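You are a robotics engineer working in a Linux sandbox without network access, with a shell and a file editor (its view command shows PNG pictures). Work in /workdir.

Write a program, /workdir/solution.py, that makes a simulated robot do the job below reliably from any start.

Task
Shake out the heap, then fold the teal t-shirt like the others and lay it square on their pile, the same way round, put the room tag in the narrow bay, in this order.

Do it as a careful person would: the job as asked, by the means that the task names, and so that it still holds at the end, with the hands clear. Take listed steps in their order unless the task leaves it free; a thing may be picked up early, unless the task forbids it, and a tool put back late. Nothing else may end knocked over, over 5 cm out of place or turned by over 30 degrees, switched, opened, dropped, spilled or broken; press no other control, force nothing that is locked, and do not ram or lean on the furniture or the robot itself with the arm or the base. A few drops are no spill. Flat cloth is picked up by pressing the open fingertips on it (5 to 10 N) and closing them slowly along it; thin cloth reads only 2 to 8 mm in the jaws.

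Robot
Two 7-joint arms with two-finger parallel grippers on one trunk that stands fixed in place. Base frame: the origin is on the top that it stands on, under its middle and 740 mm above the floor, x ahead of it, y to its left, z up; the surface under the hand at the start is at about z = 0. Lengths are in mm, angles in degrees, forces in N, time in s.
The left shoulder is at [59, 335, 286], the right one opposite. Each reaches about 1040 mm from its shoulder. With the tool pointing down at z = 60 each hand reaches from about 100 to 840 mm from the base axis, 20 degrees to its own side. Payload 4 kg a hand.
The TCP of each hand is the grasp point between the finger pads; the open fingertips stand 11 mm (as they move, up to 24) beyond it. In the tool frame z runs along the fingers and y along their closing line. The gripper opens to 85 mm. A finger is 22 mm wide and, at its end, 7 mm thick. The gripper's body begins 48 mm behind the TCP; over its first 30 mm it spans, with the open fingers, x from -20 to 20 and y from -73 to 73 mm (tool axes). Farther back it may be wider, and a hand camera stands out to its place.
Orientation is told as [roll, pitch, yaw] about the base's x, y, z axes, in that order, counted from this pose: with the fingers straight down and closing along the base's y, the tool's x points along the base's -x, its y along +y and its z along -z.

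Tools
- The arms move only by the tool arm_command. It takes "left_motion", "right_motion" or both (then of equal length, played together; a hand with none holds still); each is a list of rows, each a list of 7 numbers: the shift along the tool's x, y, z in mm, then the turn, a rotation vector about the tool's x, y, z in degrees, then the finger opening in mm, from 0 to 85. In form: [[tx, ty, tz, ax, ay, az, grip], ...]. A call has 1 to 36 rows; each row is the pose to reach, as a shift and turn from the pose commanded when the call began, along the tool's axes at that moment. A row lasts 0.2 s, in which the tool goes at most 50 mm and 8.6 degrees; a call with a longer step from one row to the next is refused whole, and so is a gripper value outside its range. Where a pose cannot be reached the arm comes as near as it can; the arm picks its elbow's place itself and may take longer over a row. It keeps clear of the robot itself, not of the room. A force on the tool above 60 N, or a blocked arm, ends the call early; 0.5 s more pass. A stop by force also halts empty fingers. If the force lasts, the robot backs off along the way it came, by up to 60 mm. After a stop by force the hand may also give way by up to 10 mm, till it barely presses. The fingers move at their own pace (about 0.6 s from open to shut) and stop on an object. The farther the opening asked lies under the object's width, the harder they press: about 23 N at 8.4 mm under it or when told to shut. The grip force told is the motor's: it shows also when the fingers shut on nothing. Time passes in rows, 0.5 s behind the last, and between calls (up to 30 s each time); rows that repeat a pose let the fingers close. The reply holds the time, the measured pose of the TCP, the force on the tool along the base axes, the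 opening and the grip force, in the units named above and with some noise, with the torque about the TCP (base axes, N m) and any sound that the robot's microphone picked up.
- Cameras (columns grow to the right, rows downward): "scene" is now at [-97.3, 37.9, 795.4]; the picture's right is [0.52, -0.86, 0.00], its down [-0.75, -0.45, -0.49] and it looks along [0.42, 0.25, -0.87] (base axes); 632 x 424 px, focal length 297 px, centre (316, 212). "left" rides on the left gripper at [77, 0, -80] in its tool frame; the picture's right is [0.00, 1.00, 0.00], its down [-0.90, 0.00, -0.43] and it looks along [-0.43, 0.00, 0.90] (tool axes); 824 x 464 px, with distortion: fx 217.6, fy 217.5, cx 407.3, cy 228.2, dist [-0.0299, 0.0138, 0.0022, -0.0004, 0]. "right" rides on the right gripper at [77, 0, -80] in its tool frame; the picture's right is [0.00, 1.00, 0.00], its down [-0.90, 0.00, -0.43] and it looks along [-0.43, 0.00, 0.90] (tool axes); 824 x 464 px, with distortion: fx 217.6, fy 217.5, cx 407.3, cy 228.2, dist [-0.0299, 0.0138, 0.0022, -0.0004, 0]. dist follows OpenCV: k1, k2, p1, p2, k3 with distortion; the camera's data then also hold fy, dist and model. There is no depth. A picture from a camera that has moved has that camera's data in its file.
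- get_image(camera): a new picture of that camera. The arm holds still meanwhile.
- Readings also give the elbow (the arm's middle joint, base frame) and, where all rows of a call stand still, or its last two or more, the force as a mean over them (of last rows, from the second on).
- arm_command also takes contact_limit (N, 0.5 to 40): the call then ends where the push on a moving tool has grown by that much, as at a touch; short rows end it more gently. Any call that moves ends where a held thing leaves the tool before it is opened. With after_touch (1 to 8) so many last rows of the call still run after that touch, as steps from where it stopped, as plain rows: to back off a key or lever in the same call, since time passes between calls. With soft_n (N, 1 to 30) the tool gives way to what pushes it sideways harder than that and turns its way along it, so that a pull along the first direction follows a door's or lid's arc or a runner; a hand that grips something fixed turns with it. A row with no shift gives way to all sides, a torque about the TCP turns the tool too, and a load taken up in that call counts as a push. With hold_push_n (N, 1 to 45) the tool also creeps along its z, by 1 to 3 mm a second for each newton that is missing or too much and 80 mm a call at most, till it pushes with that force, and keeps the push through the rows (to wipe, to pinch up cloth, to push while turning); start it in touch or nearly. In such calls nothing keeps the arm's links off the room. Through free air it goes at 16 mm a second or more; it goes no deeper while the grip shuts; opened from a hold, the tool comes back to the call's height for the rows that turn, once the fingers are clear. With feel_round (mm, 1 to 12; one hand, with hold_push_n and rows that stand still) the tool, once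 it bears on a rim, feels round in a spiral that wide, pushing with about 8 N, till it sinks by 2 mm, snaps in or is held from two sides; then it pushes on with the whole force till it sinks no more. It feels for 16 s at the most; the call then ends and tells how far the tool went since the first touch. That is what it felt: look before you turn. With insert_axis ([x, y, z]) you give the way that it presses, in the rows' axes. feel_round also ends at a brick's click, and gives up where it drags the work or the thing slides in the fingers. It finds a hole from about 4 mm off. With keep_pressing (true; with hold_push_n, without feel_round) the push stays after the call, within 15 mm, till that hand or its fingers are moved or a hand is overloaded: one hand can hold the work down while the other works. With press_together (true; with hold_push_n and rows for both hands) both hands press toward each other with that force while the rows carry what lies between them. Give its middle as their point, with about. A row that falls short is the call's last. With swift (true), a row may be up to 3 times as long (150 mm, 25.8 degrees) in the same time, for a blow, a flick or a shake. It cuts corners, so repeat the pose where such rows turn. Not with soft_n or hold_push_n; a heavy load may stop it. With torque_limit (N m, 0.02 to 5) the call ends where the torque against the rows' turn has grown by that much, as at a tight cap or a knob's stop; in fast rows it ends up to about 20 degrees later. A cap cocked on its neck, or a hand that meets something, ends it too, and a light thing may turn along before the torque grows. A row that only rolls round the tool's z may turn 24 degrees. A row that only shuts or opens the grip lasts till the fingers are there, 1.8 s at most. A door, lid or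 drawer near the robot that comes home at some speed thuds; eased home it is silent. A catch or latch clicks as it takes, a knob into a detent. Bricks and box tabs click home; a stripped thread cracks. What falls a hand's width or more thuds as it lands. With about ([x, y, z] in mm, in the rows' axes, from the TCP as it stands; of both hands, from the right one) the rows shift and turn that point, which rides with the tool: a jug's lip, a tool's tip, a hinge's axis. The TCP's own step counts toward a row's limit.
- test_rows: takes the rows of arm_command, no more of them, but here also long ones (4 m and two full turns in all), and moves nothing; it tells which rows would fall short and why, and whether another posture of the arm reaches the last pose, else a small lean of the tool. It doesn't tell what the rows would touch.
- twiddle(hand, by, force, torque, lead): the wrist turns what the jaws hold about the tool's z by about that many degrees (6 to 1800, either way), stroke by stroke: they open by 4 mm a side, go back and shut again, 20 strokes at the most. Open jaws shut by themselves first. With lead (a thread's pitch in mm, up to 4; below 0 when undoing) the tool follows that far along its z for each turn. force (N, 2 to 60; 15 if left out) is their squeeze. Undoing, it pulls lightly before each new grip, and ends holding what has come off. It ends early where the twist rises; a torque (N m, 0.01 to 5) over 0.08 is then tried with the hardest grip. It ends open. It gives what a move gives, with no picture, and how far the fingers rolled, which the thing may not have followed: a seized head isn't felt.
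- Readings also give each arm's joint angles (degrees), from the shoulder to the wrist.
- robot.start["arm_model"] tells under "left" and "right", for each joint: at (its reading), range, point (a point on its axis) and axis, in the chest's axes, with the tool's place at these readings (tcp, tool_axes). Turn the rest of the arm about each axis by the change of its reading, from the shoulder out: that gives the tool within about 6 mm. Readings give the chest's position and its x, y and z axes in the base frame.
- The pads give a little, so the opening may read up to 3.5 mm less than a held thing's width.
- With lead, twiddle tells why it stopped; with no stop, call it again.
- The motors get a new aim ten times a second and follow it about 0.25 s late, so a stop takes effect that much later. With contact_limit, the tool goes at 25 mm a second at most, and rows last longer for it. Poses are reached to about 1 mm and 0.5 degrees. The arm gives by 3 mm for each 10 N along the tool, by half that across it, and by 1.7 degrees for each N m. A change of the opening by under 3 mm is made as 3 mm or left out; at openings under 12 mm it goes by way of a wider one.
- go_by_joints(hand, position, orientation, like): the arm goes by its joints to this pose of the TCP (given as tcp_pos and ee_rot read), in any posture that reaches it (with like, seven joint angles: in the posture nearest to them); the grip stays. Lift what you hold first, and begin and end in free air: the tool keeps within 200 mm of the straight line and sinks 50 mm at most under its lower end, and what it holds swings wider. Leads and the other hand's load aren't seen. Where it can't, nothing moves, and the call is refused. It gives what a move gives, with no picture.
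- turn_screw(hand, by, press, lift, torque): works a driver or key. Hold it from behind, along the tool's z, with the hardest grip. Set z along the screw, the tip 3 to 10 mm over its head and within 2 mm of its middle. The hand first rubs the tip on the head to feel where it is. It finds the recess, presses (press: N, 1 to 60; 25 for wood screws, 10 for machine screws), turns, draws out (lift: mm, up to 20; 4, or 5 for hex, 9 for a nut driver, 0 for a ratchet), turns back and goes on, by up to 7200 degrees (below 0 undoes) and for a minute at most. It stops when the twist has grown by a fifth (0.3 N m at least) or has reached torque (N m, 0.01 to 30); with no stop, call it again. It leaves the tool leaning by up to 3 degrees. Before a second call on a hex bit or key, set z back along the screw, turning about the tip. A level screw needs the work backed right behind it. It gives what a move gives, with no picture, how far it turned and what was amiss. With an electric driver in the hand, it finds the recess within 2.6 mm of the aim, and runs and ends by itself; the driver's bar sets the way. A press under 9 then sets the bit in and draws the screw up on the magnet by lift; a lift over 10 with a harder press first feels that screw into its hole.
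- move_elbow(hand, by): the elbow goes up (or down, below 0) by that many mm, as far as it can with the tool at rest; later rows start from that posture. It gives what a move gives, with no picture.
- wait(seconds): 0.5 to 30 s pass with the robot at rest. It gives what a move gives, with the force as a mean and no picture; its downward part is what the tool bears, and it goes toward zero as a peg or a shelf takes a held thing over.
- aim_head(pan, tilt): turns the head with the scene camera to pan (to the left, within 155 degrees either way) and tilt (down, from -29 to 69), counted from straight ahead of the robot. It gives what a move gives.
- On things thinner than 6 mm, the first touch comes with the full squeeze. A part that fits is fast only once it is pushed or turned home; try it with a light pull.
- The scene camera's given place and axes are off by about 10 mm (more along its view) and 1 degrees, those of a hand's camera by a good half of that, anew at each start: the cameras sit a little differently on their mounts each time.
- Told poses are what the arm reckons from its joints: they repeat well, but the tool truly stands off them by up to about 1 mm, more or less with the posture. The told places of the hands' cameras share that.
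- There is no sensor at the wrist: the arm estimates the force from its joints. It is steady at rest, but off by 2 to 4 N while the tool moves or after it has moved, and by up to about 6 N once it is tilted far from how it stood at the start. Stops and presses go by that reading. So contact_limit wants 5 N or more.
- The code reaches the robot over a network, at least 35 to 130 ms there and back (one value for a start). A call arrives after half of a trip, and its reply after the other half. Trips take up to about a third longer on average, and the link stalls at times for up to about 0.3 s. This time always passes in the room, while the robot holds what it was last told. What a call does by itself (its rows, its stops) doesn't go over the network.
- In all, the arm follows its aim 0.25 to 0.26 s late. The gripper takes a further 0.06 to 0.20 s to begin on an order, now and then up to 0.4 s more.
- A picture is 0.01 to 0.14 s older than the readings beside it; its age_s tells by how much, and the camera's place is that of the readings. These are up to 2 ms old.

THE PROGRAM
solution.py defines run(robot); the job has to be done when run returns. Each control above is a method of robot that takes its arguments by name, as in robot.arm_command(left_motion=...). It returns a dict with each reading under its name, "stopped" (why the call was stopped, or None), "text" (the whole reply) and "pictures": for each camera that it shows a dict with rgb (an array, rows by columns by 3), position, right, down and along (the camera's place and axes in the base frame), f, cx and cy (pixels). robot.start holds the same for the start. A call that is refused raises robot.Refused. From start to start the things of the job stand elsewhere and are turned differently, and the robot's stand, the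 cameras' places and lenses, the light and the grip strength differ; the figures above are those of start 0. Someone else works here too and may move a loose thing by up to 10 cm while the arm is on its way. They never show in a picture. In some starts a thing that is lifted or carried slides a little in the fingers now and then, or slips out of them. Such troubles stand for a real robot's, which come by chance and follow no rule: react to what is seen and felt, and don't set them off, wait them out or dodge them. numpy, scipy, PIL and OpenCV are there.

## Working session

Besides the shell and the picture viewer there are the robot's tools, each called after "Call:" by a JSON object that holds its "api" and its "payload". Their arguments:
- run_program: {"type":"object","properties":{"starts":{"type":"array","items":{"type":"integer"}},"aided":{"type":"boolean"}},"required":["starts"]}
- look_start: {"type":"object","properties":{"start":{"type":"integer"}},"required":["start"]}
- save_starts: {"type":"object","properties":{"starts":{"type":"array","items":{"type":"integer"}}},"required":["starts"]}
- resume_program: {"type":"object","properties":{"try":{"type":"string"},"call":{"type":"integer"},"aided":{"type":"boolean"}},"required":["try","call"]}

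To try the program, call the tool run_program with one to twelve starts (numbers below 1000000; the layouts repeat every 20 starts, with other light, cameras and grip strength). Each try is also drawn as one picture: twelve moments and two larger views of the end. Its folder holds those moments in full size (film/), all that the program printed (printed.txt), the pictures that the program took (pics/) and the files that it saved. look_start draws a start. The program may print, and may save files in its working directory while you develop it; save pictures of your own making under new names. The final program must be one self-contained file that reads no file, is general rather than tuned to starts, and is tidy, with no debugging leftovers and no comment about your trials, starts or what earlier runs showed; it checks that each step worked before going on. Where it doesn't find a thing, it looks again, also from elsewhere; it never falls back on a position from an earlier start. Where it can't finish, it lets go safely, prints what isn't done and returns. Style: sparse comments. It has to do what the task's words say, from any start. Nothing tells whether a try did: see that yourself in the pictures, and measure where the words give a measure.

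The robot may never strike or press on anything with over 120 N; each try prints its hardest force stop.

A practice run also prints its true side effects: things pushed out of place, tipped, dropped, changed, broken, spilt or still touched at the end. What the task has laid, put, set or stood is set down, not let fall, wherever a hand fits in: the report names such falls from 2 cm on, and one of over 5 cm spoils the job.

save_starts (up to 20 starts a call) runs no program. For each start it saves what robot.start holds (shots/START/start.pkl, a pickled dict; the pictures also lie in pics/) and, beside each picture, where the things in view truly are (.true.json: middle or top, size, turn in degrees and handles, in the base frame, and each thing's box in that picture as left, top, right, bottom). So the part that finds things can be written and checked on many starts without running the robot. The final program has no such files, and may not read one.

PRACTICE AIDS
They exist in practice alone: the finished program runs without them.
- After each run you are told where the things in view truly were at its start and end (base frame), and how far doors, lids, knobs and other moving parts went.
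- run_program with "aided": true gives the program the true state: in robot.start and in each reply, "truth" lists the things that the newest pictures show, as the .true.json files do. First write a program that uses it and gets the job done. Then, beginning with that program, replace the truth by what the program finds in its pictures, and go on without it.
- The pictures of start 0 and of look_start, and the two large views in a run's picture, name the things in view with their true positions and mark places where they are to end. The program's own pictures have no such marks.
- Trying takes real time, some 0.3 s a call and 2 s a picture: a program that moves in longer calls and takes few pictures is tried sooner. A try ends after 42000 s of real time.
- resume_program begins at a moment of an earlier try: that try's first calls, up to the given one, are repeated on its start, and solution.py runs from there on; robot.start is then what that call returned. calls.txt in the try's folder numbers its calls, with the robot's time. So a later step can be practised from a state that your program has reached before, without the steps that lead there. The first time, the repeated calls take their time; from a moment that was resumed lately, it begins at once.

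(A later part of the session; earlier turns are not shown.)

```bash
cd /workdir && ls && wc -l src/*.py && cat src/job.py
```

```text
build.py
calib_test.py
exp
geo.py
ikfit.py
kin.py
lib0.py
lib1.py
lst.py
mk.sh
mock0.py
mock1.py
mont.py
msheet.py
offl.py
pics
qshow.py
record.py
runs
sheet.py
shots
solution.py
src
start0
t2.py
t3.py
t4.py
t_things.py
trymock.py
view
   12 src/debug.py
  544 src/job.py
  259 src/motion.py
  190 src/things.py
  186 src/vision.py
 1191 total


Pinch = namedtuple("Pinch", "xy way opening scoop", defaults=(38.0, 0.0))  # the finger at xy stays, the other comes from way

LOOK_ROUND = (((450, 330, 305, -90), (380, -80, 275, -70)),
              ((400, 200, 235, -180), (380, -100, 305, -160)),
              ((430, 200, 305, -270), (380, -120, 255, -250)))
SIDES = {"left": 1, "right": -1}
CORNER = 74.0
ROUND_ARC = ((0.03, 0.12), (0.13, 0.24), (0.29, 0.33), (0.49, 0.36), (0.68, 0.34), (0.85, 0.26), (0.96, 0.14), (1, 0))
DRAWN_ARC = ((0.02, 0.08), (0.1, 0.2), (0.25, 0.33), (0.42, 0.4), (0.58, 0.35), (0.76, 0.18), (0.9, 0.05), (1, 0), (1, 0))


def shaken(pose):
    return [pose + dz * UP for dz in (0, -70, -70, 0, 0, -70, -70, 0, 0)]


def along_edge(outline, i, inward, opening):
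    """A pinch that closes along the outline, just inside a tip."""
    return Pinch(outline[i] + 13 * inward - opening / 2 * left_of(inward), left_of(inward), opening)


def corner_pinches(box, outline, depth, opening, scoop):
    """Two pinches across the far end of a folded shirt, near its corners."""
    x, y = box.local(outline)
    return {h: Pinch(box.at(side * CORNER, y[abs(x - side * CORNER) < 8].max(initial=0) - depth), box.ahead, opening, scoop)
            for h, side in SIDES.items()}


def by_hand(stops):
    return {h: [stop[h] for stop in stops] for h in HANDS}


def walk_from(outline, i, way, far):
    """The indices along the outline from i on, till it is that far away."""
    walk = (i + way * np.arange(len(outline) // 2)) % len(outline)
    return walk[:np.argmax(np.r_[distance(outline[walk], outline[i]) > far, True]) + 1]


def in_reach_of_both(outline, holds):
    """Whether each hand can take its place without the arms crossing."""
    line = outline[holds["left"]] - outline[holds["right"]]
    return np.linalg.norm(line) > 205 and abs(wrap(heading(line) - 90)) < 78


class Job:
    def __init__(self, robot):
        self.robot, self.arms, self.eyes = robot, Arms(robot), Eyes(robot)
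        self.table = self.work = self.pile = self.heap = self.tag = None
        self.trunk = self.tray_edge = None
        self.shaken = False

    # Looking

    def look_from(self, xy, height, camera_side=None, hand="left"):
        """A view down on a place."""
        arms = self.arms
        side = heading(xy - SHOULDER[hand][:2]) if camera_side is None else camera_side
        stand = xy - 25 * direction(side)
        yaw = arms.easy_yaws({hand: side + 180}, [({hand: stand}, 0)], 360)[hand]
        arms.reach({hand: [self.risen(hand), arms.aim(hand, stand, height, yaw)]})
        return self.eyes.view(hand)

    def risen(self, hand, z=135.0):
        now = self.arms.pose[hand]
        return self.arms.aim(hand, z=max(now[2], z), lean=now[LEAN])

    def park(self, hand):
        """Swing an arm out of the way."""
        place = SHOULDER[hand][:2] + (np.array([420, 0]) if hand == "left" else np.array([270, -230]))
        yaw = self.arms.easy_yaws({hand: 0}, [({hand: place}, 0)], 30)[hand]
        self.arms.reach({hand: [self.risen(hand, 180), self.arms.aim(hand, place, 290, yaw)]})

    def seek(self, name, find, views=(), last_seen=None):
        """What find makes of the views at hand, else of new ones by the left hand and the head."""
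        def new_views():
            if last_seen is not None:
                yield self.look_from(last_seen, 270)
            yield self.eyes.view("scene")
            for hand in HANDS:
                self.park(hand)
            for pan, tilt in ((30, 60), (-30, 65), (60, 50), (10, 45)):
                self.arms.take(self.robot.aim_head(pan=pan, tilt=tilt))
                yield self.eyes.view("scene")
            for place in ((560, 560), (620, 280), (420, 80), (290, -130), (200, -260)):
                yield self.look_from(np.array(place, float), 280)

        for view in itertools.chain(views, new_views()):
            found = find(view)
            if found is not None:
                return found
        raise Setback(f"the {name} is nowhere to be seen")

    def look_round(self):
        views = [self.eyes.view(c, p) for c, p in self.robot.start["pictures"].items()]
        for stand in LOOK_ROUND:
            self.arms.go({h: [self.arms.aim(h, p[:2], p[2], p[3])] for h, p in zip(HANDS, stand)}, pace=100)
            views += [self.eyes.view(h) for h in HANDS]
        views = self.eyes.calibrate(views)
        head, hands = [v for v in views if v.camera == "scene"], [v for v in views if v.camera != "scene"]
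        self.table = self.seek("table's edge", find_table, head + hands)
        self.pile = self.seek("pile", find_pile, hands + head)
        self.heap = middle_of(self.seek("teal shirt", find_shirt, hands + head))
        self.tag = next(filter(None, map(find_tag, head + hands)), None)
        self.choose_work_place()

    def choose_work_place(self):
        """Between the mast, the table's edge and the tray; the neckline is to lie at the origin."""
        table = self.table
        self.trunk = table.local((0, 0))[0]
        x, y = table.local(Frame(self.pile.origin, self.pile.angle, 340, 226).corners())
        near = np.argsort(y)[:2]
        near = near[np.argsort(x[near])]
        self.tray_edge = np.interp([110, 330], x[near], y[near]).min()
        past_mast = np.sqrt(max(115 ** 2 - (333 - self.trunk) ** 2, 0))
        self.work = Frame(table.at(220, min(max(past_mast + 440, 500), self.tray_edge - 42)), table.angle)
        log("PLACE", "trunk", round(self.trunk), "tray", round(self.tray_edge), "top", table.local(self.work.origin)[1].round())  #DBG

    def survey(self, centre, name, z=4.0, height=345.0):
        """Both hands look down on the shirt."""
        arms, place = self.arms, Frame(centre, self.table.angle)
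        spots = {"left": place.at(110, 45), "right": place.at(-110, 0)}
        yaws = arms.easy_yaws({h: place.angle + 180 for h in HANDS}, [(spots, 0)], 360)
        arms.reach({h: [self.risen(h), arms.aim(h, spots[h], height, yaws[h], 85 if h == "left" else 50)] for h in HANDS})
        views = [self.eyes.view(h) for h in HANDS]
        outline = teal_outline(views, z)
        snap(name, views[1].top(z)[0], lines=[] if outline is None else [outline])  #DBG
        if outline is None:
            raise Setback("the shirt is not where it was laid")
        return outline, views

    def look_at_pile(self):
        self.pile = self.seek("pile", find_pile, last_seen=self.pile.origin)
        log("PILE", self.pile.origin.round(), round(self.pile.angle, 1), round(self.pile.length), round(self.pile.width))  #DBG

    # Handling cloth

    def pinch(self, pinches, later=(), surface=1.0):
        """Press the open fingertips on the cloth and close them along it; later holds the stops to come."""
        arms = self.arms
        centres = {h: p.xy + p.way * p.opening / 2 for h, p in pinches.items()}
        yaws = arms.easy_yaws({h: heading(p.way) - 90 for h, p in pinches.items()}, [(centres, 0), *later])
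        give = {h: left_of(p.way) for h, p in pinches.items()}
        poses = eased({h: arms.aim(h, centres[h], surface + 4, yaws[h], p.opening, -p.scoop * p.way)
                       for h, p in pinches.items()}, give)
        for pose in poses.values():
            pose[2] += touch_height(pose)
        arms.reach({h: [p + 85 * UP] for h, p in poses.items()})
        if not arms.go({h: [p + 15 * UP, p] for h, p in poses.items()}, ease=False):
            raise Setback("a hand does not get down to the cloth")
        for h, pose in poses.items():
            pose[2] = arms.pose[h][2]
        arms.play([{h: poses[h] - shut * p.opening * np.r_[p.way / 2, 0, 0, 1, 0, 0] for h, p in pinches.items()}
                   for shut in (0, 0, 0, 0.25, 0.5, 0.75, 1, 1.02)], hold_push_n=7)
        if not all(map(arms.holds, pinches)):
            self.let_go({h: p.way for h, p in pinches.items()})
            raise Miss("the fingers caught no cloth")

    def carry(self, paths, pace=48.0):
        arrived = self.arms.go(paths, pace)
        if not all(map(self.arms.holds, paths)):
            raise Setback("the load slipped out of the fingers")
        if not arrived:
            self.arms.raise_elbows(paths)
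            if not self.arms.go({h: p[-1:] for h, p in paths.items()}):
                raise Setback("an arm does not get to its place")

    def let_go(self, ways, opening=36.0):
        """Open so that one finger smooths the pinched edge down that way, and rise."""
        paths = {}
        for h, way in ways.items():
            shut = self.arms.pose[h].copy()
            free = shut + np.r_[way * opening / 2, 0, 0, opening - shut[GRIP], 0, 0]
            free[2] += max(touch_height(free) - touch_height(shut), 0)
            paths[h] = [(shut + free) / 2, free, free + UP, free + 20 * UP, free + 62 * UP]
        self.arms.go(paths)

    def put_down(self):
        """Lower what the hands hold onto the work place and leave them empty and raised."""
        arms = self.arms
        holding = [h for h in HANDS if arms.holds(h)]
        if holding and self.work is not None:
            high = {h: max(arms.pose[h][2], 120) for h in HANDS}
            spots = {h: self.work.at(110 * SIDES[h] if len(holding) == 2 else 0, -230) for h in holding}
            for h in set(HANDS) - set(holding):
                arms.go({h: [arms.aim(h, z=high[h] + 60, grip=50)]})
                self.park(h)
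            arms.go({h: [arms.aim(h, z=high[h]), arms.aim(h, spots[h], high[h]),
                         arms.aim(h, spots[h] + 110 * self.work.ahead, 12)] for h in holding})
        arms.go({h: [arms.aim(h, grip=max(arms.width(h) + 10, 50), lean=arms.pose[h][LEAN])] * 3 for h in HANDS}, ease=False)
        arms.go({h: [self.risen(h, 180)] for h in HANDS})

    def lay(self, end, half, length, yaws, splay=0.0):
        """Shake what hangs from both hands, then draw it onto the table so that the hands finish at the end."""
        def at(back, z, turned=1.0):
            return {h: self.arms.aim(h, end.at(side * half, -back), z, yaws[h] + side * splay * turned)
                    for h, side in SIDES.items()}

        top, paths = at(length - 110, length + 66), {}
        for h in HANDS:
            first = self.risen(h, 195)
            first[:2] += 0.3 * (top[h][:2] - first[:2])
            paths[h] = [first] + shaken(top[h]) + [at(length + 45, length + z)[h] for z in (36, 6)]
        self.carry(paths, pace=80)
        self.arms.raise_elbows()
        stops = [at(length - 15, length - 34), at(0.6 * length, 0.5 * length - 14), at(0.3 * length, 0.2 * length - 4, 0.5),
                 at(45, 26, 0), at(0, 9, 0), at(0, 5, 0)]
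        self.carry(by_hand(stops))

    def turn_over(self, travel, way, rise, arc):
        """Lead each pinch over an arc, as far as its travel."""
        self.carry({h: [self.arms.pose[h] + np.r_[way * far * ahead, far * up + rise * min(0.35 + 3 * ahead, 1), 0, 0, 0, 0]
                        for ahead, up in arc] for h, far in travel.items()})
        self.let_go({h: way for h in travel})

    # Shaking out and spreading

    def shake_out(self, pick=None):
        """Hang the shirt by a tip, shake it, take its lowest tip too and lay it out between the two."""
        arms, table = self.arms, self.table
        self.park("right")
        view = self.look_from(self.heap + 50 * unit(self.heap - SHOULDER["left"][:2]), 270 if self.shaken else 235)
        outline = find_shirt(view)
        if outline is None:
            self.heap = middle_of(self.seek("teal shirt", find_shirt))
            raise Miss("the shirt has been moved")
        if pick is None:
            middle = middle_of(outline)
            long = np.linalg.eigh(np.cov(outline.T))[1][:, 1]
            reach = (outline - middle) @ long * np.sign(long @ middle)
            pick = outline[reach > reach.max() - 25].mean(0)
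        i = distance(outline, pick).argmin()
        inward = inward_at(outline, i, 10)
        snap("heap", view.top(4)[0], [outline[i]], [outline])  #DBG
        high = table.at(self.trunk - 140, self.tray_edge - 150)
        tail = table.at(max(self.trunk - 290, 110), self.tray_edge - 385)
        head = table.at(self.trunk + 60, self.tray_edge - 35)
        end = Frame(table.at(max(self.trunk - 225, 130), self.tray_edge - 75), table.angle)
        self.pinch({"left": along_edge(outline, i, inward, 50)}, [({"left": tail}, 0), ({"left": end.at(205, -340)}, -45)], 3)
        self.heap = self.work.at(0, -230)
        start = arms.xy("left")
        self.carry({"left": [arms.aim("left", start + 60 * inward, 225), arms.aim("left", start + 0.25 * (high - start), 490)]
                    + shaken(arms.aim("left", high, 555)) + [arms.aim("left", tail, 476)]}, pace=80)
        self.carry({"left": [arms.aim("left", tail + part * (head - tail), z) for part, z in ((0.12, 416), (0.6, 166), (1, 31))]}, pace=60)
        self.shaken = True
        view = self.look_from(tail + 115 * unit(head - tail), 250, heading(head - tail), "right")
        outline = find_shirt(view)
        if outline is None:
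            raise Setback("the shirt's far tip is out of sight")
        i = distance(outline, arms.xy("left")).argmax()
        inward = unit(arms.xy("left") - outline[i])
        turn = wrap(table.angle + 90 - heading(inward))
        snap("strip", view.top(4)[0], [outline[i]], [outline])  #DBG
        self.pinch({"right": along_edge(outline, i, inward, 40)}, [({"right": end.at(-205, y)}, turn) for y in (0, -340)], 2)
        span = distance(arms.xy("left"), arms.xy("right"))
        self.lay(end, 0.485 * span, 300, {"left": arms.pose["left"][YAW] - 45, "right": arms.pose["right"][YAW] + turn})
        self.let_go({h: np.zeros(2) for h in HANDS}, 50)

    def lay_by(self, outline, holds, length, end):
        """Pinch an edge at two places, shake the shirt and lay it flat with that edge ahead."""
        line = unit(outline[holds["left"]] - outline[holds["right"]])
        turn = wrap(end.angle + 90 - heading(line))
        outward = -left_of(line) * np.sign(sum(left_of(line) @ inward_at(outline, i) for i in holds.values()))
        half = distance(outline[holds["left"]], outline[holds["right"]]) / 2
        self.pinch({h: Pinch(outline[i] - 27 * outward, outward, 36) for h, i in holds.items()},
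                   [({h: end.at(half * side, y) for h, side in SIDES.items()}, turn) for y in (0, -420)])
        half = distance(self.arms.xy("left"), self.arms.xy("right")) / 2
        self.lay(end, half, length, {h: self.arms.pose[h][YAW] + turn for h in HANDS}, VAR["splay"])
        self.let_go({h: end.ahead for h in HANDS})

    def open_further(self, outline, collar, back_up):
        """One step towards a shirt that lies open: by its shoulders, else by its hem, else by a tip."""
< truncated lines 310-325 >
...on its front, with its collar away from the robot."""
        relaid = 0
        for _ in range(VAR["rounds"]):
            with contextlib.suppress(Miss):
                if not self.shaken:
                    self.shake_out()
                outline, views = self.survey(self.work.at(0, -215), "open")
                self.heap = middle_of(outline)
                collar, neck, misfit = find_edge(outline, NECKLINE)
                seam = front_seam(views, neck) if misfit < 2.7 else None
                log("SEAM", seam)  #DBG
                back_up = seam is not None and seam < 0.8
                shirt = measure_open(outline, neck, self.work.angle) if back_up else None
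                if shirt is not None and distance(shirt.origin, self.work.origin) < 60:
                    if find_edge(outline, HEMLINE)[2] < 7 or relaid >= 1:
                        return shirt, outline
                    relaid += 1
                self.open_further(outline, None if seam is None else collar, back_up)
        raise Setback("the shirt does not come to lie open")

    # Folding

    def fold_side(self, shirt, outline, side):
        """Fold a side with its sleeve onto the back, so that the pile's width is left."""
        crease, way = self.pile.width / 2 + VAR["crease"], side * shirt.left
        for attempt in range(4):
            x, y = shirt.local(outline)
            x = side * x
            log("SIDE", side, [int(x[abs(y + a) < 12].max(initial=0)) for a in range(30, 450, 45)])  #DBG
            if x.max() < crease + 20:
                return outline
            sleeve = np.where((y > -200) & (y < -15), x - 0.25 * abs(y + 150), -999).argmax()
            hem = max(y[np.where(y < -320, x - 0.35 * y, -999).argmax()], 22 - shirt.length)
            while hem < -340 and crowding({"right": np.r_[shirt.at(side * 150, hem), 0, shirt.angle + 180, 0, -20 * shirt.ahead]}).any():
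                hem += 8
            edges = {"left": (x[sleeve] - 5, y[sleeve] + 5), "right": (x[abs(y - hem) < 12].max(initial=0), hem)}
            edges = {h: e for h, e in edges.items() if e[0] > crease + 14}
            if not edges or attempt == 3:
                break
            with contextlib.suppress(Miss):
                self.pinch({h: Pinch(shirt.at(side * (e[0] - 27), e[1]), way, 38, 4 * attempt) for h, e in edges.items()})
                self.turn_over({h: max(2 * (e[0] - 27 - crease - 2), 30) for h, e in edges.items()}, -way, 8, ROUND_ARC)
            outline, _ = self.survey(shirt.at(0, -215), "side", 7)
        raise Setback("a side does not stay folded")

    def fold_in_half(self, shirt, outline):
        """Bring the collar over onto the hem, so that the pile's length is left."""
        for attempt in range(3):
            strip = measure_folded(outline, shirt)
            log("STRIP", strip.origin.round(), round(strip.angle, 1), round(strip.length), round(strip.width))  #DBG
            if strip.length < 400 or abs(strip.width - self.pile.width) > 22:
                break
            pinches = corner_pinches(strip, outline, 32, 42, 4 * attempt)
            spots = {h: strip.local(p.xy) for h, p in pinches.items()}
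            crease = strip.length / 2 - self.pile.length - VAR["over"]
            try:
                self.pinch(pinches, [({h: strip.at(x, 2 * crease - y) for h, (x, y) in spots.items()}, 0)], 3)
            except Miss:
                outline, _ = self.survey(strip.origin, "side", 7)
                continue
            self.turn_over({h: 2 * (y - crease) for h, (x, y) in spots.items()}, -strip.ahead, 14, DRAWN_ARC if VAR["drawn"] else ROUND_ARC)
            return Frame(strip.at(0, crease - self.pile.length / 2), strip.angle)
        raise Setback("the shirt does not fold in half")

    def measure_package(self, frame, outline, views):
        """The folded shirt's box, headed towards its fold, if it is like those on the pile."""
        package = measure_folded(outline, frame)
        x, y = package.local(outline)
        full = area_of(outline) / package.length / package.width
        log("PACKAGE", package.origin.round(), round(package.angle, 1), round(package.length), round(package.width), "x", x.min().round(), x.max().round(), "full %.2f" % full)  #DBG
        if abs(package.length - self.pile.length - 10) > 30 or abs(package.width - self.pile.width - 5) > 28:
            raise Setback("the folded shirt is not of the pile's size")
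        return package

    def drape(self, package, outline, floor, attempt):
        """Take the package by its fold, and draw it onto the pile from the collar's end."""
        arms, depth, bite = self.arms, VAR["depth"], VAR["bite"]
        goal = Frame(self.pile.origin, self.pile.angle + 180)
        turn = wrap(goal.angle - package.angle)
        pinches = corner_pinches(package, outline, depth, depth + 14, VAR["scoop"] + 4 * attempt)
        spots = {h: np.array(package.local(p.xy + (depth - bite) * p.way)) for h, p in pinches.items()}
        hang = package.length / 2 + np.mean([y for x, y in spots.values()])
        self.pinch(pinches, [({h: goal.at(x, y - back) for h, (x, y) in spots.items()}, turn) for back in (0, hang)], floor + 5)
        held = {h: arms.pose[h].copy() for h in HANDS}

        def turned(places, z, angle):
            spin = Rotation.from_euler("z", angle, degrees=True).as_matrix()[:2, :2]
            return {h: arms.aim(h, places[h], z, held[h][YAW] + angle, lean=spin @ held[h][LEAN]) for h in HANDS}

        def over_pile(back, z):
            return turned({h: goal.at(x, y - back) for h, (x, y) in spots.items()}, z, wrap(goal.angle - package.angle))

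        def on_the_way(part, z, share):
            start, end = (np.mean([p[:2] for p in poses.values()], 0) for poses in (held, over_pile(hang + 25, z)))
            frame = Frame(start + part * (end - start), package.angle + share * turn)
            outward = frame.at(CORNER, 0) - SHOULDER["left"][:2]
            frame.origin += max(205 + 0.65 * z - np.linalg.norm(outward), 0) * unit(unit(outward) + package.ahead)
            return turned({h: frame.at(side * CORNER, 0) for h, side in SIDES.items()}, z, share * turn)

        high, drag = PILE_TOP + hang + 30, VAR["drag"]
        self.carry(by_hand([on_the_way(0, floor + 30, 0), on_the_way(drag / 2, floor + 0.55 * hang, 0), on_the_way(drag, floor + hang + 25, 0),
                            on_the_way(0.5, high, 0.4), on_the_way(0.8, high, 0.8), over_pile(hang + 25, high)]), pace=45)
        arms.raise_elbows()
        pile = next(filter(None, (find_pile(self.eyes.view(camera)) for camera in Eyes.CAMERAS)), None)
        log("PILE AGAIN", pile and (np.round(self.pile.local(pile.origin)), round(wrap(pile.angle - self.pile.angle), 1)))  #DBG
        if pile is not None and distance(pile.origin, self.pile.origin) > 15:
            self.pile = Frame(pile.origin, self.pile.angle + wrap(pile.angle - self.pile.angle, 180), pile.length, pile.width)
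            goal = Frame(self.pile.origin, self.pile.angle + 180)
        stops = [over_pile(hang + 20, PILE_TOP + hang + 8)]
        stops += [over_pile((hang + 15) * (1 - t), PILE_TOP + 12 + (hang - 12) * (1 - t ** VAR["slack"]))
                  for t in (0.15, 0.35, 0.55, 0.75, 0.9, 1, 1)]
        self.carry(by_hand(stops), pace=35)
        self.let_go({h: goal.ahead for h in HANDS}, depth + 10)
        arms.go({h: [self.risen(h, 200)] for h in HANDS})

    def stack(self, frame):
        """Lay the folded shirt on the pile, and again if its edges are not over the pile's."""
        floor = 0.0
        for attempt in range(3):
            if not floor:
                outline, views = self.survey(frame.origin, "half", 12, 260)
                package = self.measure_package(frame, outline, views)
                self.park("right")  #DBG
                self.look_at_pile()
            try:
                self.drape(package, outline, floor, attempt)
                floor = PILE_TOP
            except Miss:
                if not floor:
                    continue
            pile = self.pile
            self.heap = pile.origin
            self.park("right")
            views = [self.look_from(pile.origin, 280)]
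            outline = teal_outline(views, PILE_TOP + 10)
            if outline is None:
                break
            snap("final", views[0].top(PILE_TOP + 10)[0], lines=[outline, pile.corners()])  #DBG
            package = self.measure_package(Frame(pile.origin, pile.angle + 180), outline, views)
            x, y = pile.local(outline)
            beyond = np.array([x.max(), -x.min(), y.max(), -y.min()]) - np.repeat([pile.width, pile.length], 2) / 2 - 4
            log("FINAL", "beyond (left right collar fold)", beyond.round(), "box", np.round(pile.local(package.origin)), round(wrap(package.angle - pile.angle, 180), 1))  #DBG
            if abs(beyond).max() < VAR["tol"]:
                return
        raise Setback("the shirt does not lie square on the pile")

    def do_shirt(self):
        shirt, outline = self.spread()
        for side in (-1, 1):
            outline = self.fold_side(shirt, outline, side)
        self.stack(self.fold_in_half(shirt, outline))

    # The tag

    def take_tag(self, tag, yaw, lean, by_ends):
        """Grip the tag by its ends or its sides, with a last look from just above; tells the height of the grip."""
        arms, width = self.arms, 74 if by_ends else 31
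        offset = np.zeros(2) if by_ends else -0.75 * lean
        for height in (110, 70, 70, 70):
            yaw += wrap(tag.angle - 90 * by_ends - yaw, 180)
            arms.reach({"left": [arms.aim("left", tag.origin + offset, height, yaw, min(width + 25, 85), lean)]})
            seen = find_tag(self.eyes.view("left"), tag.origin, 150)
            log("TAG", seen and (seen.origin.round(1), round(seen.angle), round(seen.length), round(seen.width)))  #DBG
            if seen is None:
                raise Miss("the tag is not where it was")
            shift, turn = seen.origin - tag.origin, wrap(seen.angle - tag.angle, 180)
            self.tag = tag = seen
            if np.linalg.norm(shift) > 30:
                raise Miss("the tag has been moved")
            if np.linalg.norm(shift) < 8 and abs(turn) < 6 and height < 100:
                break
        else:
            raise Miss("the tag does not lie still")
        pose = arms.aim("left", tag.origin + offset, 0, yaw + turn, width, lean)
        pose[2], pose[GRIP] = 4 + touch_height(pose), arms.pose["left"][GRIP]
        arms.go({"left": [pose + 22 * UP]}, ease=False)
        if not arms.go({"left": [pose]}, ease=False, contact_limit=10):
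            raise Miss("a finger came down on the tag")
        pose[GRIP] = width - 12
        arms.go({"left": [pose] * 3}, ease=False)
        if abs(arms.width("left") - width) > 7:
            raise Miss("the fingers missed the tag")
        return pose[2]

    def set_down(self, pose):
        """Lower the tag till it stands, and let go."""
        arms = self.arms
        self.carry({"left": [pose + 24 * UP]})
        arms.go({"left": [pose - 2 * UP]}, ease=False, contact_limit=6)
        if arms.pose["left"][2] > pose[2] + 7:
            raise Setback("the tag does not go down to the bottom")
        free = arms.aim("left", grip=min(arms.width("left") + 20, 85), lean=arms.pose["left"][LEAN])
        arms.go({"left": [free] * 3 + [free + 90 * UP]}, ease=False)

    def look_at_bay(self):
        """The narrow bay, at whichever end of the pile it is."""
        def find(view):
            bays = [find_bay(view, Frame(self.pile.at(0, -end * PILE_TO_BAY), self.pile.angle + 90 - 90 * end)) for end in (1, -1)]
            bay, score = max(bays, key=lambda found: found[1])
            if score < 0.075:
                bay, score = find_bay(view, bays[0][0], 110, 20)
            return bay if score > 0.075 else None

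        return self.seek("narrow bay", find, last_seen=self.pile.at(0, -60))

    def do_tag(self):
        arms = self.arms
        self.park("right")
        bay = self.look_at_bay()
        self.tag = tag = self.seek("room tag", find_tag, [self.eyes.view("scene")], self.tag and self.tag.origin)
        if distance(tag.origin, SHOULDER["right"][:2]) < 135:  # too near the other arm's foot for wide open jaws
            lean = -20 * tag.ahead * np.sign(tag.ahead @ (tag.origin - SHOULDER["right"][:2]))
            self.take_tag(tag, arms.easy_yaws({"left": tag.angle}, [({"left": tag.origin}, 0)])["left"], lean, False)
            held = arms.pose["left"].copy()
            shift = np.r_[self.work.at(0, -330) - held[:2], 0, 0, 0, 0, 0]
            self.carry({"left": [held + 25 * UP, held + shift + 25 * UP]})
            self.set_down(held + shift)
            self.tag = tag = Frame(self.tag.origin + shift[:2], self.tag.angle)
        along = -45 * np.sign(bay.left @ bay.origin)
        spot = bay.at(along, 0)
        tilt = easy_lean("left", np.r_[spot, 10], bay.ahead) @ bay.ahead
        yaw = arms.easy_yaws({"left": bay.angle}, [({"left": spot}, 0)], 360)["left"]
        first = yaw + wrap(tag.angle - 90 - yaw, 180)
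        arms.reach({"left": [self.risen("left"), arms.aim("left", tag.origin, 170, first)]})
        z = self.take_tag(tag, first, tilt * direction(first), True)
        lean = tilt * bay.ahead
        before = spot + 190 * unit(self.work.at(0, -200) - spot)
        self.carry({"left": [self.risen("left", 40), arms.aim("left", before, 45, yaw, lean=lean),
                             arms.aim("left", (before + spot) / 2, 115, yaw, lean=lean), arms.aim("left", spot, 130, yaw, lean=lean)]})
        arms.raise_elbows(["left"])
        seen, score = find_bay(self.eyes.view("left"), bay, 110, 20)
        bay = seen if score > 0.06 else bay
        pose = arms.aim("left", bay.at(along, 0), z + BAY_FLOOR, yaw + wrap(bay.angle - yaw), lean=lean)
        self.carry({"left": [pose + 90 * UP]})
        self.set_down(pose)
        arms.go({"left": [self.risen("left", 150)]})
        view = self.eyes.view("left")
        self.tag = tag = find_tag(view, pose[:2], 100, BAY_FLOOR + TAG_HEIGHT)
        log("TAG IN BAY", tag and (np.round(bay.local(tag.origin)), round(wrap(tag.angle - bay.angle - 90, 180))))  #DBG
        if tag is None or (abs(np.array(bay.local(tag.corners()))).max(1) > (112, 32)).any():
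            raise Setback("the tag does not lie in the narrow bay")


def run(robot):
    job = Job(robot)
    VAR.update(VARIANTS.get(tuple(int(round(x)) for x in robot.start["left_tcp_pos"][:2]), {})); log("VARIANT", VAR)  #DBG
    job.look_round()
    for step, tries in ((job.do_shirt, VAR["tries"]), (job.do_tag, 3)):
        for _ in range(tries):
            try:
                step()
                break
            except (Setback, robot.Refused) as why:
                log("SETBACK", why)  #DBG
                print("Not done:", why)
                job.put_down()
    job.park("left")
```

```bash
cd /workdir && cat src/motion.py && cat src/debug.py && cat build.py && cat mk.sh
```

```text
"""Shake out the teal t-shirt, fold it, lay it on the pile and put the room tag in the narrow bay."""
import contextlib
import itertools
from collections import namedtuple

import cv2
import numpy as np
from scipy.optimize import least_squares
from scipy.spatial.transform import Rotation

HANDS = ("left", "right")
SHOULDER = {"left": np.array([60.0, 330.0, 286.0]), "right": np.array([60.0, -330.0, 286.0])}
UPPER_ARM, FOREARM, WRIST_TO_TCP, TCP_TO_TIP = 421.0, 314.0, 310.0, 24.0
STEEPEST = 78.0  # an upright upper arm lets the shoulder flip
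TOOL_DOWN = np.diag([-1.0, 1.0, -1.0])
YAW, GRIP, LEAN = 3, 4, slice(5, 7)  # a pose: x, y, z of the shut fingertips, yaw, opening, lean (2)
UP = np.array([0.0, 0, 1, 0, 0, 0, 0])

# Balls (x, y, z, radius) that stand for a hand, from its fingertips, and for the mast and the arms' feet.
HAND_BALLS = np.array([[0, 0, -24, 15], [0, 42, -84, 28], [0, -42, -84, 28], [75, 0, -114, 32],
                       [0, 0, -154, 48], [0, 0, -244, 48], [0, 0, -334, 50]], float)
TRUNK_BALLS = np.array([[0, 0, z, 20] for z in range(40, 800, 40)] + [[0, 0, 0, 55], [48, 0, 100, 36]]
                       + [[60, y, z, 50] for y in (330, -330) for z in range(0, 290, 40)], float)

PILE_TOP, RIM_TOP, BAY_FLOOR, TAG_HEIGHT = 48.0, 18.0, 6.0, 17.0
PILE_TO_BAY = 153.0
NECKLINE = np.array([[0, 18, 27, 36, 45, 54, 63, 72, 81, 90, 99],  # along the outline, sideways, up
                     [0, 18, 27, 35, 43, 51, 59, 65, 73, 81, 89],
                     [0, 1, 3, 5, 9, 13, 9, 3, -2, -6, -9]], float)
HEMLINE = np.array([[0, 150, 163, 258], [0, 150, 158, 158], [0, 0, -8, -103]], float)


class Setback(Exception):
    """A step that did not work."""


class Miss(Setback):
    """A grip that caught nothing, and left things as they were."""


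def heading(v):
    return float(np.degrees(np.arctan2(v[1], v[0])))


def direction(angle):
    return np.array([np.cos(np.radians(angle)), np.sin(np.radians(angle))])


def wrap(angle, period=360.0):
    return (angle + period / 2) % period - period / 2


def unit(v):
    return np.asarray(v, float) / max(np.linalg.norm(v), 1e-9)


def left_of(v):
    return np.array([-v[1], v[0]])


def distance(a, b):
    return np.linalg.norm(np.asarray(a, float) - b, axis=-1)


def fingers_of(lean):
    tilt = np.radians(np.hypot(*lean))
    return np.r_[np.sin(tilt) * unit(lean), -np.cos(tilt)]


def tool_axes(yaw, lean):
    tilt = Rotation.from_rotvec([lean[1], -lean[0], 0.0], degrees=True)
    return (tilt * Rotation.from_euler("z", yaw, degrees=True)).as_matrix() @ TOOL_DOWN


def touch_height(pose):
    """The height of a pose over a surface that its lowest finger touches."""
    across, closing, along = tool_axes(pose[YAW], pose[LEAN])[2]
    half = max(pose[GRIP], 0) / 2
    drawn_back = 56.9 - np.sqrt(57.15 ** 2 - (half - 5.2) ** 2)
    return 11 * abs(across) + (half + 4) * abs(closing) + drawn_back * along


def posture(hand, xyz, lean):
    """Shoulder to wrist, the upper arm's slope and the wrist's bend, with the elbow up."""
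    fingers = fingers_of(lean)
    wrist = np.asarray(xyz, float) - (WRIST_TO_TCP + TCP_TO_TIP) * fingers - SHOULDER[hand]
    span = np.linalg.norm(wrist)
    inner = np.arccos(np.clip((FOREARM ** 2 + span ** 2 - UPPER_ARM ** 2) / (2 * FOREARM * span), -1, 1))
    slope = np.arcsin(wrist[2] / span) - inner
    forearm = np.r_[np.cos(slope) * unit(wrist[:2]), np.sin(slope)]
    bend = np.degrees(np.arccos(np.clip(forearm @ fingers, -1, 1)))
    upper = np.degrees(np.arcsin(wrist[2] / span) + np.arcsin(np.sin(inner) * FOREARM / UPPER_ARM))
    return span, upper, bend


def strain(hand, xyz, lean):
    """By how much a pose lies outside the arm's easy range; 0 inside it."""
    span, upper, bend = posture(hand, xyz, lean)
    return max(span - 718, 275 - span, 4 * (bend - 106), 4 * (upper - STEEPEST), 0.0)


def easy_lean(hand, xyz, along=None):
    """The least lean, in or out along one line, that brings a place within reach."""
    line = unit(np.asarray(xyz[:2]) - SHOULDER[hand][:2]) if along is None else along
    tilts = sorted(range(-40, 71, 2) if along is None else range(-30, 31, 2), key=abs)
    return line * min(tilts, key=lambda t: strain(hand, xyz, line * t))


def wrist_twist(hand, xy, yaw):
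    return yaw + 180 - heading(np.asarray(xy[:2]) - SHOULDER[hand][:2])


def gap_between(a, b):
    return (distance(a[:, None, :3], b[:, :3]) - a[:, 3:] - b[:, 3]).min()


def crowding(poses):
    """By how much each hand comes too near the trunk, and the two hands each other."""
    balls = [np.c_[p[:3] + HAND_BALLS[:, :3] @ tool_axes(p[YAW], p[LEAN]).T, HAND_BALLS[:, 3]] for p in poses.values()]
    gaps = [gap_between(b, TRUNK_BALLS) - 16 for b in balls]
    gaps += [gap_between(a, b) - 20 for a, b in itertools.combinations(balls, 2)]
    return np.maximum(-np.array(gaps), 0)


def eased(poses, give=None, last=None):
    """The poses, leaning so that they are in reach and clear; give holds the cheap way to lean for each hand."""
    def leaning(x):
        return {h: np.r_[p[:LEAN.start], p[LEAN] + d] for (h, p), d in zip(poses.items(), x.reshape(-1, 2))}

    def trouble(x):
        trial = leaning(x)
        return np.r_[crowding(trial), [strain(h, p[:3], p[LEAN]) for h, p in trial.items()]]

    def cost(x):
        stiff = [0.6 * d @ left_of(give[h]) for h, d in zip(poses, x.reshape(-1, 2))] if give else []
        return np.r_[trouble(x), 0.12 * x, stiff]

    still = np.zeros(2 * len(poses))
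    if trouble(still).max() < 4:
        return poses
    middle = np.mean([p[:2] for p in poses.values()], 0)
    apart = np.ravel([unit(middle - p[:2]) for p in poses.values()]) * (3 + 0.3 * crowding(poses)[-1])
    if last is not None:
        apart = 0.2 * apart + np.ravel([last[h][LEAN] - p[LEAN] for h, p in poses.items()])
    return leaning(least_squares(cost, apart + 0.1, x_scale=10.0, ftol=1e-3).x)


def eased_in_turn(stops):
    return list(itertools.accumulate(stops, lambda last, poses: eased(poses, last=last)))


def rows_through(stops, pace, turn):
    """The stops (hand -> pose), with as many between them as keep each step within the pace and the turn."""
    rows = stops[:1]
    for a, b in zip(stops, stops[1:]):
        parts = 1
        for step in (b[h] - a[h] for h in a):
            tilt = np.hypot(*step[LEAN])
            parts = max(parts, (np.linalg.norm(step[:3]) + 0.45 * tilt) / pace,
                        np.hypot(abs(step[YAW]) + 0.35 * tilt, tilt) / turn)
        parts = int(np.ceil(parts - 1e-6))
        rows += [{h: a[h] + (b[h] - a[h]) * k / parts for h in a} for k in range(1, parts + 1)]
    return rows


class Arms:
    def __init__(self, robot):
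        self.robot = robot
        self.reading = robot.start
        self.pose = {h: np.r_[0, 0, 0, self.reading[h + "_ee_rot"][2], self.width(h), 0, 0] for h in HANDS}
        self.take(robot.start)

    def take(self, reply):
        self.reading = reply
        for h in HANDS:
            axes = self.axes(h)
            lean = unit(axes[:2, 2]) * np.degrees(np.arccos(np.clip(-axes[2, 2], -1, 1)))
            roll = tool_axes(0, lean).T @ axes
            self.pose[h][:3] = reply[h + "_tcp_pos"] + TCP_TO_TIP * axes[:, 2]
            self.pose[h][YAW] += wrap(-heading(roll[:2, 0]) - self.pose[h][YAW])
            self.pose[h][LEAN] = lean

    def axes(self, hand):
        return Rotation.from_euler("xyz", self.reading[hand + "_ee_rot"], degrees=True).as_matrix() @ TOOL_DOWN

    def width(self, hand):
        return float(self.reading[hand + "_width"])

    def holds(self, hand):
        return self.pose[hand][GRIP] < self.width(hand) - 1.2 and self.width(hand) > 1.2

    def xy(self, hand):
        return self.pose[hand][:2].copy()

    def aim(self, hand, xy=None, z=None, yaw=None, grip=None, lean=None):
        """A pose; what is left out stays as it is, but the lean is chosen for reach."""
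        now = self.pose[hand]
        xyz = np.r_[now[:2] if xy is None else xy, now[2] if z is None else z]
        return np.r_[xyz, now[YAW] if yaw is None else yaw, now[GRIP] if grip is None else grip,
                     easy_lean(hand, xyz) if lean is None else lean]

    def easy_yaws(self, yaws, stops, period=180):
        """Of the yaws that close along the same lines, those that suit all stops (places, turn since the first)."""
        def cost(choice):
            total = 0.1 * sum(abs(y - self.pose[h][YAW]) for h, y in choice.items())
            for places, turn in stops:
                total += sum(5 * max(abs(wrist_twist(h, places[h], y + turn)) - 135, 0) for h, y in choice.items())
                total += 2 * crowding({h: np.r_[places[h], 5, y + turn, 0, 0, 0] for h, y in choice.items()}).sum()
            return total

        options = [[wrap(y, period) + period * k for k in range(-3, 2)] for y in yaws.values()]
        return min((dict(zip(yaws, choice)) for choice in itertools.product(*options)), key=cost)

    def raise_elbows(self, hands=HANDS):
        for h in hands:
            upper = posture(h, self.pose[h][:3], self.pose[h][LEAN])[1]
            sag = SHOULDER[h][2] + UPPER_ARM * np.sin(np.radians(upper)) - self.reading[h + "_elbow"][2]
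            if sag > 22:
                self.take(self.robot.move_elbow(hand=h, by=float(sag)))
                log("ELBOW", h, round(sag), self.reading["t"], self.reading[h + "_joint angles"])  #DBG

    def go(self, paths, pace=48.0, ease=True, **options):
        """Lead the hands together through their poses, at most pace mm a row; tells whether they arrived."""
        count = max(map(len, paths.values()))
        stops = [{h: p[min(i, len(p) - 1)] for h, p in paths.items()} for i in range(count)]
        now, turn = [{h: self.pose[h] for h in paths}], 8.0
        if pace > 49:
            turn, options["swift"] = 20.0, True
        if ease:
            stops = eased_in_turn(rows_through(eased_in_turn(now + stops), 0.95 * pace, 0.95 * turn))[1:]
        rows = rows_through(now + stops, pace, turn)[1:]
        return all(self.play(rows[first:first + 36], **options) for first in range(0, len(rows), 36))

    def play(self, rows, **options):
        call = {}
        for h in rows[0]:
            axes, tcp = self.axes(h), np.array(self.reading[h + "_tcp_pos"], float)
            call[h + "_motion"] = [
                np.r_[axes.T @ (p[:3] - TCP_TO_TIP * fingers_of(p[LEAN]) - tcp),
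                      Rotation.from_matrix(axes.T @ tool_axes(p[YAW], p[LEAN])).as_rotvec(degrees=True),
                      np.clip(p[GRIP], 0, 85)].tolist() for p in (row[h] for row in rows)]
        reply = self.robot.arm_command(**call, **options)
        reached = min(rows[::-1], key=lambda row: sum(distance(p[:3], reply[h + "_tcp_pos"]) for h, p in row.items()))
        for h in rows[0]:
            self.pose[h][YAW], self.pose[h][GRIP] = reached[h][YAW], rows[-1][h][GRIP]
        self.take(reply)
        miss = max(distance(self.pose[h][:3], p[:3]) for h, p in rows[-1].items())
        log("MOVE", len(rows), options or "", "t=%.1f" % reply["t"], "miss %.0f" % miss, *["%s %s w %.1f F %s" % (h[0], np.round(self.pose[h][[0, 1, 2, 3, 5, 6]]).astype(int).tolist(), self.width(h), str(reply[h + "_contact_force"]) + " q" + str(np.round(reply[h + "_joint angles"]).astype(int).tolist()).replace(" ", "")) for h in rows[0]], ("\nTEXT " + str(reply["stopped"]) + " | " + " | ".join(l for l in reply["text"].split("\n") if not l.startswith(("left_", "right_", "chest", "head")))) if reply["stopped"] or miss > 15 else "")  #DBG
        return not reply["stopped"] and miss < 20

    def reach(self, paths, pace=100.0):
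        """Go through free air, with a second try from raised elbows."""
        for _ in range(2):
            arrived = self.go(paths, pace)
            self.raise_elbows(paths)
            if arrived:
                return
            paths = {h: p[-1:] for h, p in paths.items()}
        raise Setback("an arm does not get to its place")
import os, time, pickle  #DBG
_T0 = time.time()  #DBG
def log(*a):  #DBG
    if os.environ.get("MOCK"): return print(*a)  #DBG
    with open("log.txt", "a") as f: print("[%d]" % (time.time() - _T0), *a, file=f)  #DBG
_N = [0]  #DBG
def snap(name, im, marks=(), lines=()):  #DBG
    im = np.ascontiguousarray(im[:, :, ::-1])  #DBG
    for l in lines: cv2.polylines(im, [np.round(to_cells(l)).astype(np.int32)], True, (0, 0, 255), 1)  #DBG
    for m in marks: cv2.circle(im, tuple(np.round(to_cells(m)).astype(int).tolist()), 2, (0, 255, 255), -1)  #DBG
    _N[0] += 1  #DBG
    cv2.imwrite(os.environ.get("MOCK", ".") + "/s%02d_%s.jpg" % (_N[0], name), im)  #DBG
"""build.py [--final] 'start:{...}' ... -> solution.py"""
import sys,pickle,re
VAR=dict(splay=0,half=128,rounds=5,crease=-3,depth=30,bite=16,scoop=10,drag=0.0,slack=1.2,over=18,drawn=1,tol=19,tries=1)
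V={}
for a in sys.argv[1:]:
    if a.startswith('--'): continue
    n,d=a.split(':',1);k=tuple(int(round(x)) for x in pickle.load(open(f'shots/{n}/start.pkl','rb'))['left_tcp_pos'][:2]);V[k]=eval('dict('+d+')')
s=''.join(open(f'src/{p}.py').read()+(f'VAR, VARIANTS = {VAR}, {V}  #DBG\n' if p=='debug' else '') for p in('motion','debug','vision','things','job'))
if '--final' in sys.argv: s=''.join(l for l in s.splitlines(True) if '#DBG' not in l)
open('solution.py','w').write(s)
# usage: mk.sh FLAT starts...
F=$1; shift
for n in "$@"; do echo $n; done | xargs -P2 -I{} sh -c "FLAT=$F timeout 560 python mock1.py {} 2>&1 | sed -e 's/ F \[0, 0, 0\]//g' > /tmp/m{}.txt"
for n in "$@"; do echo "--- $n"; grep -A1 -E '!!|SETBACK|Traceback|Error|^==|PLACE|FINAL|TAG IN|PACKAGE|File' /tmp/m$n.txt | grep -v '^--' | cut -c1-200; done
```

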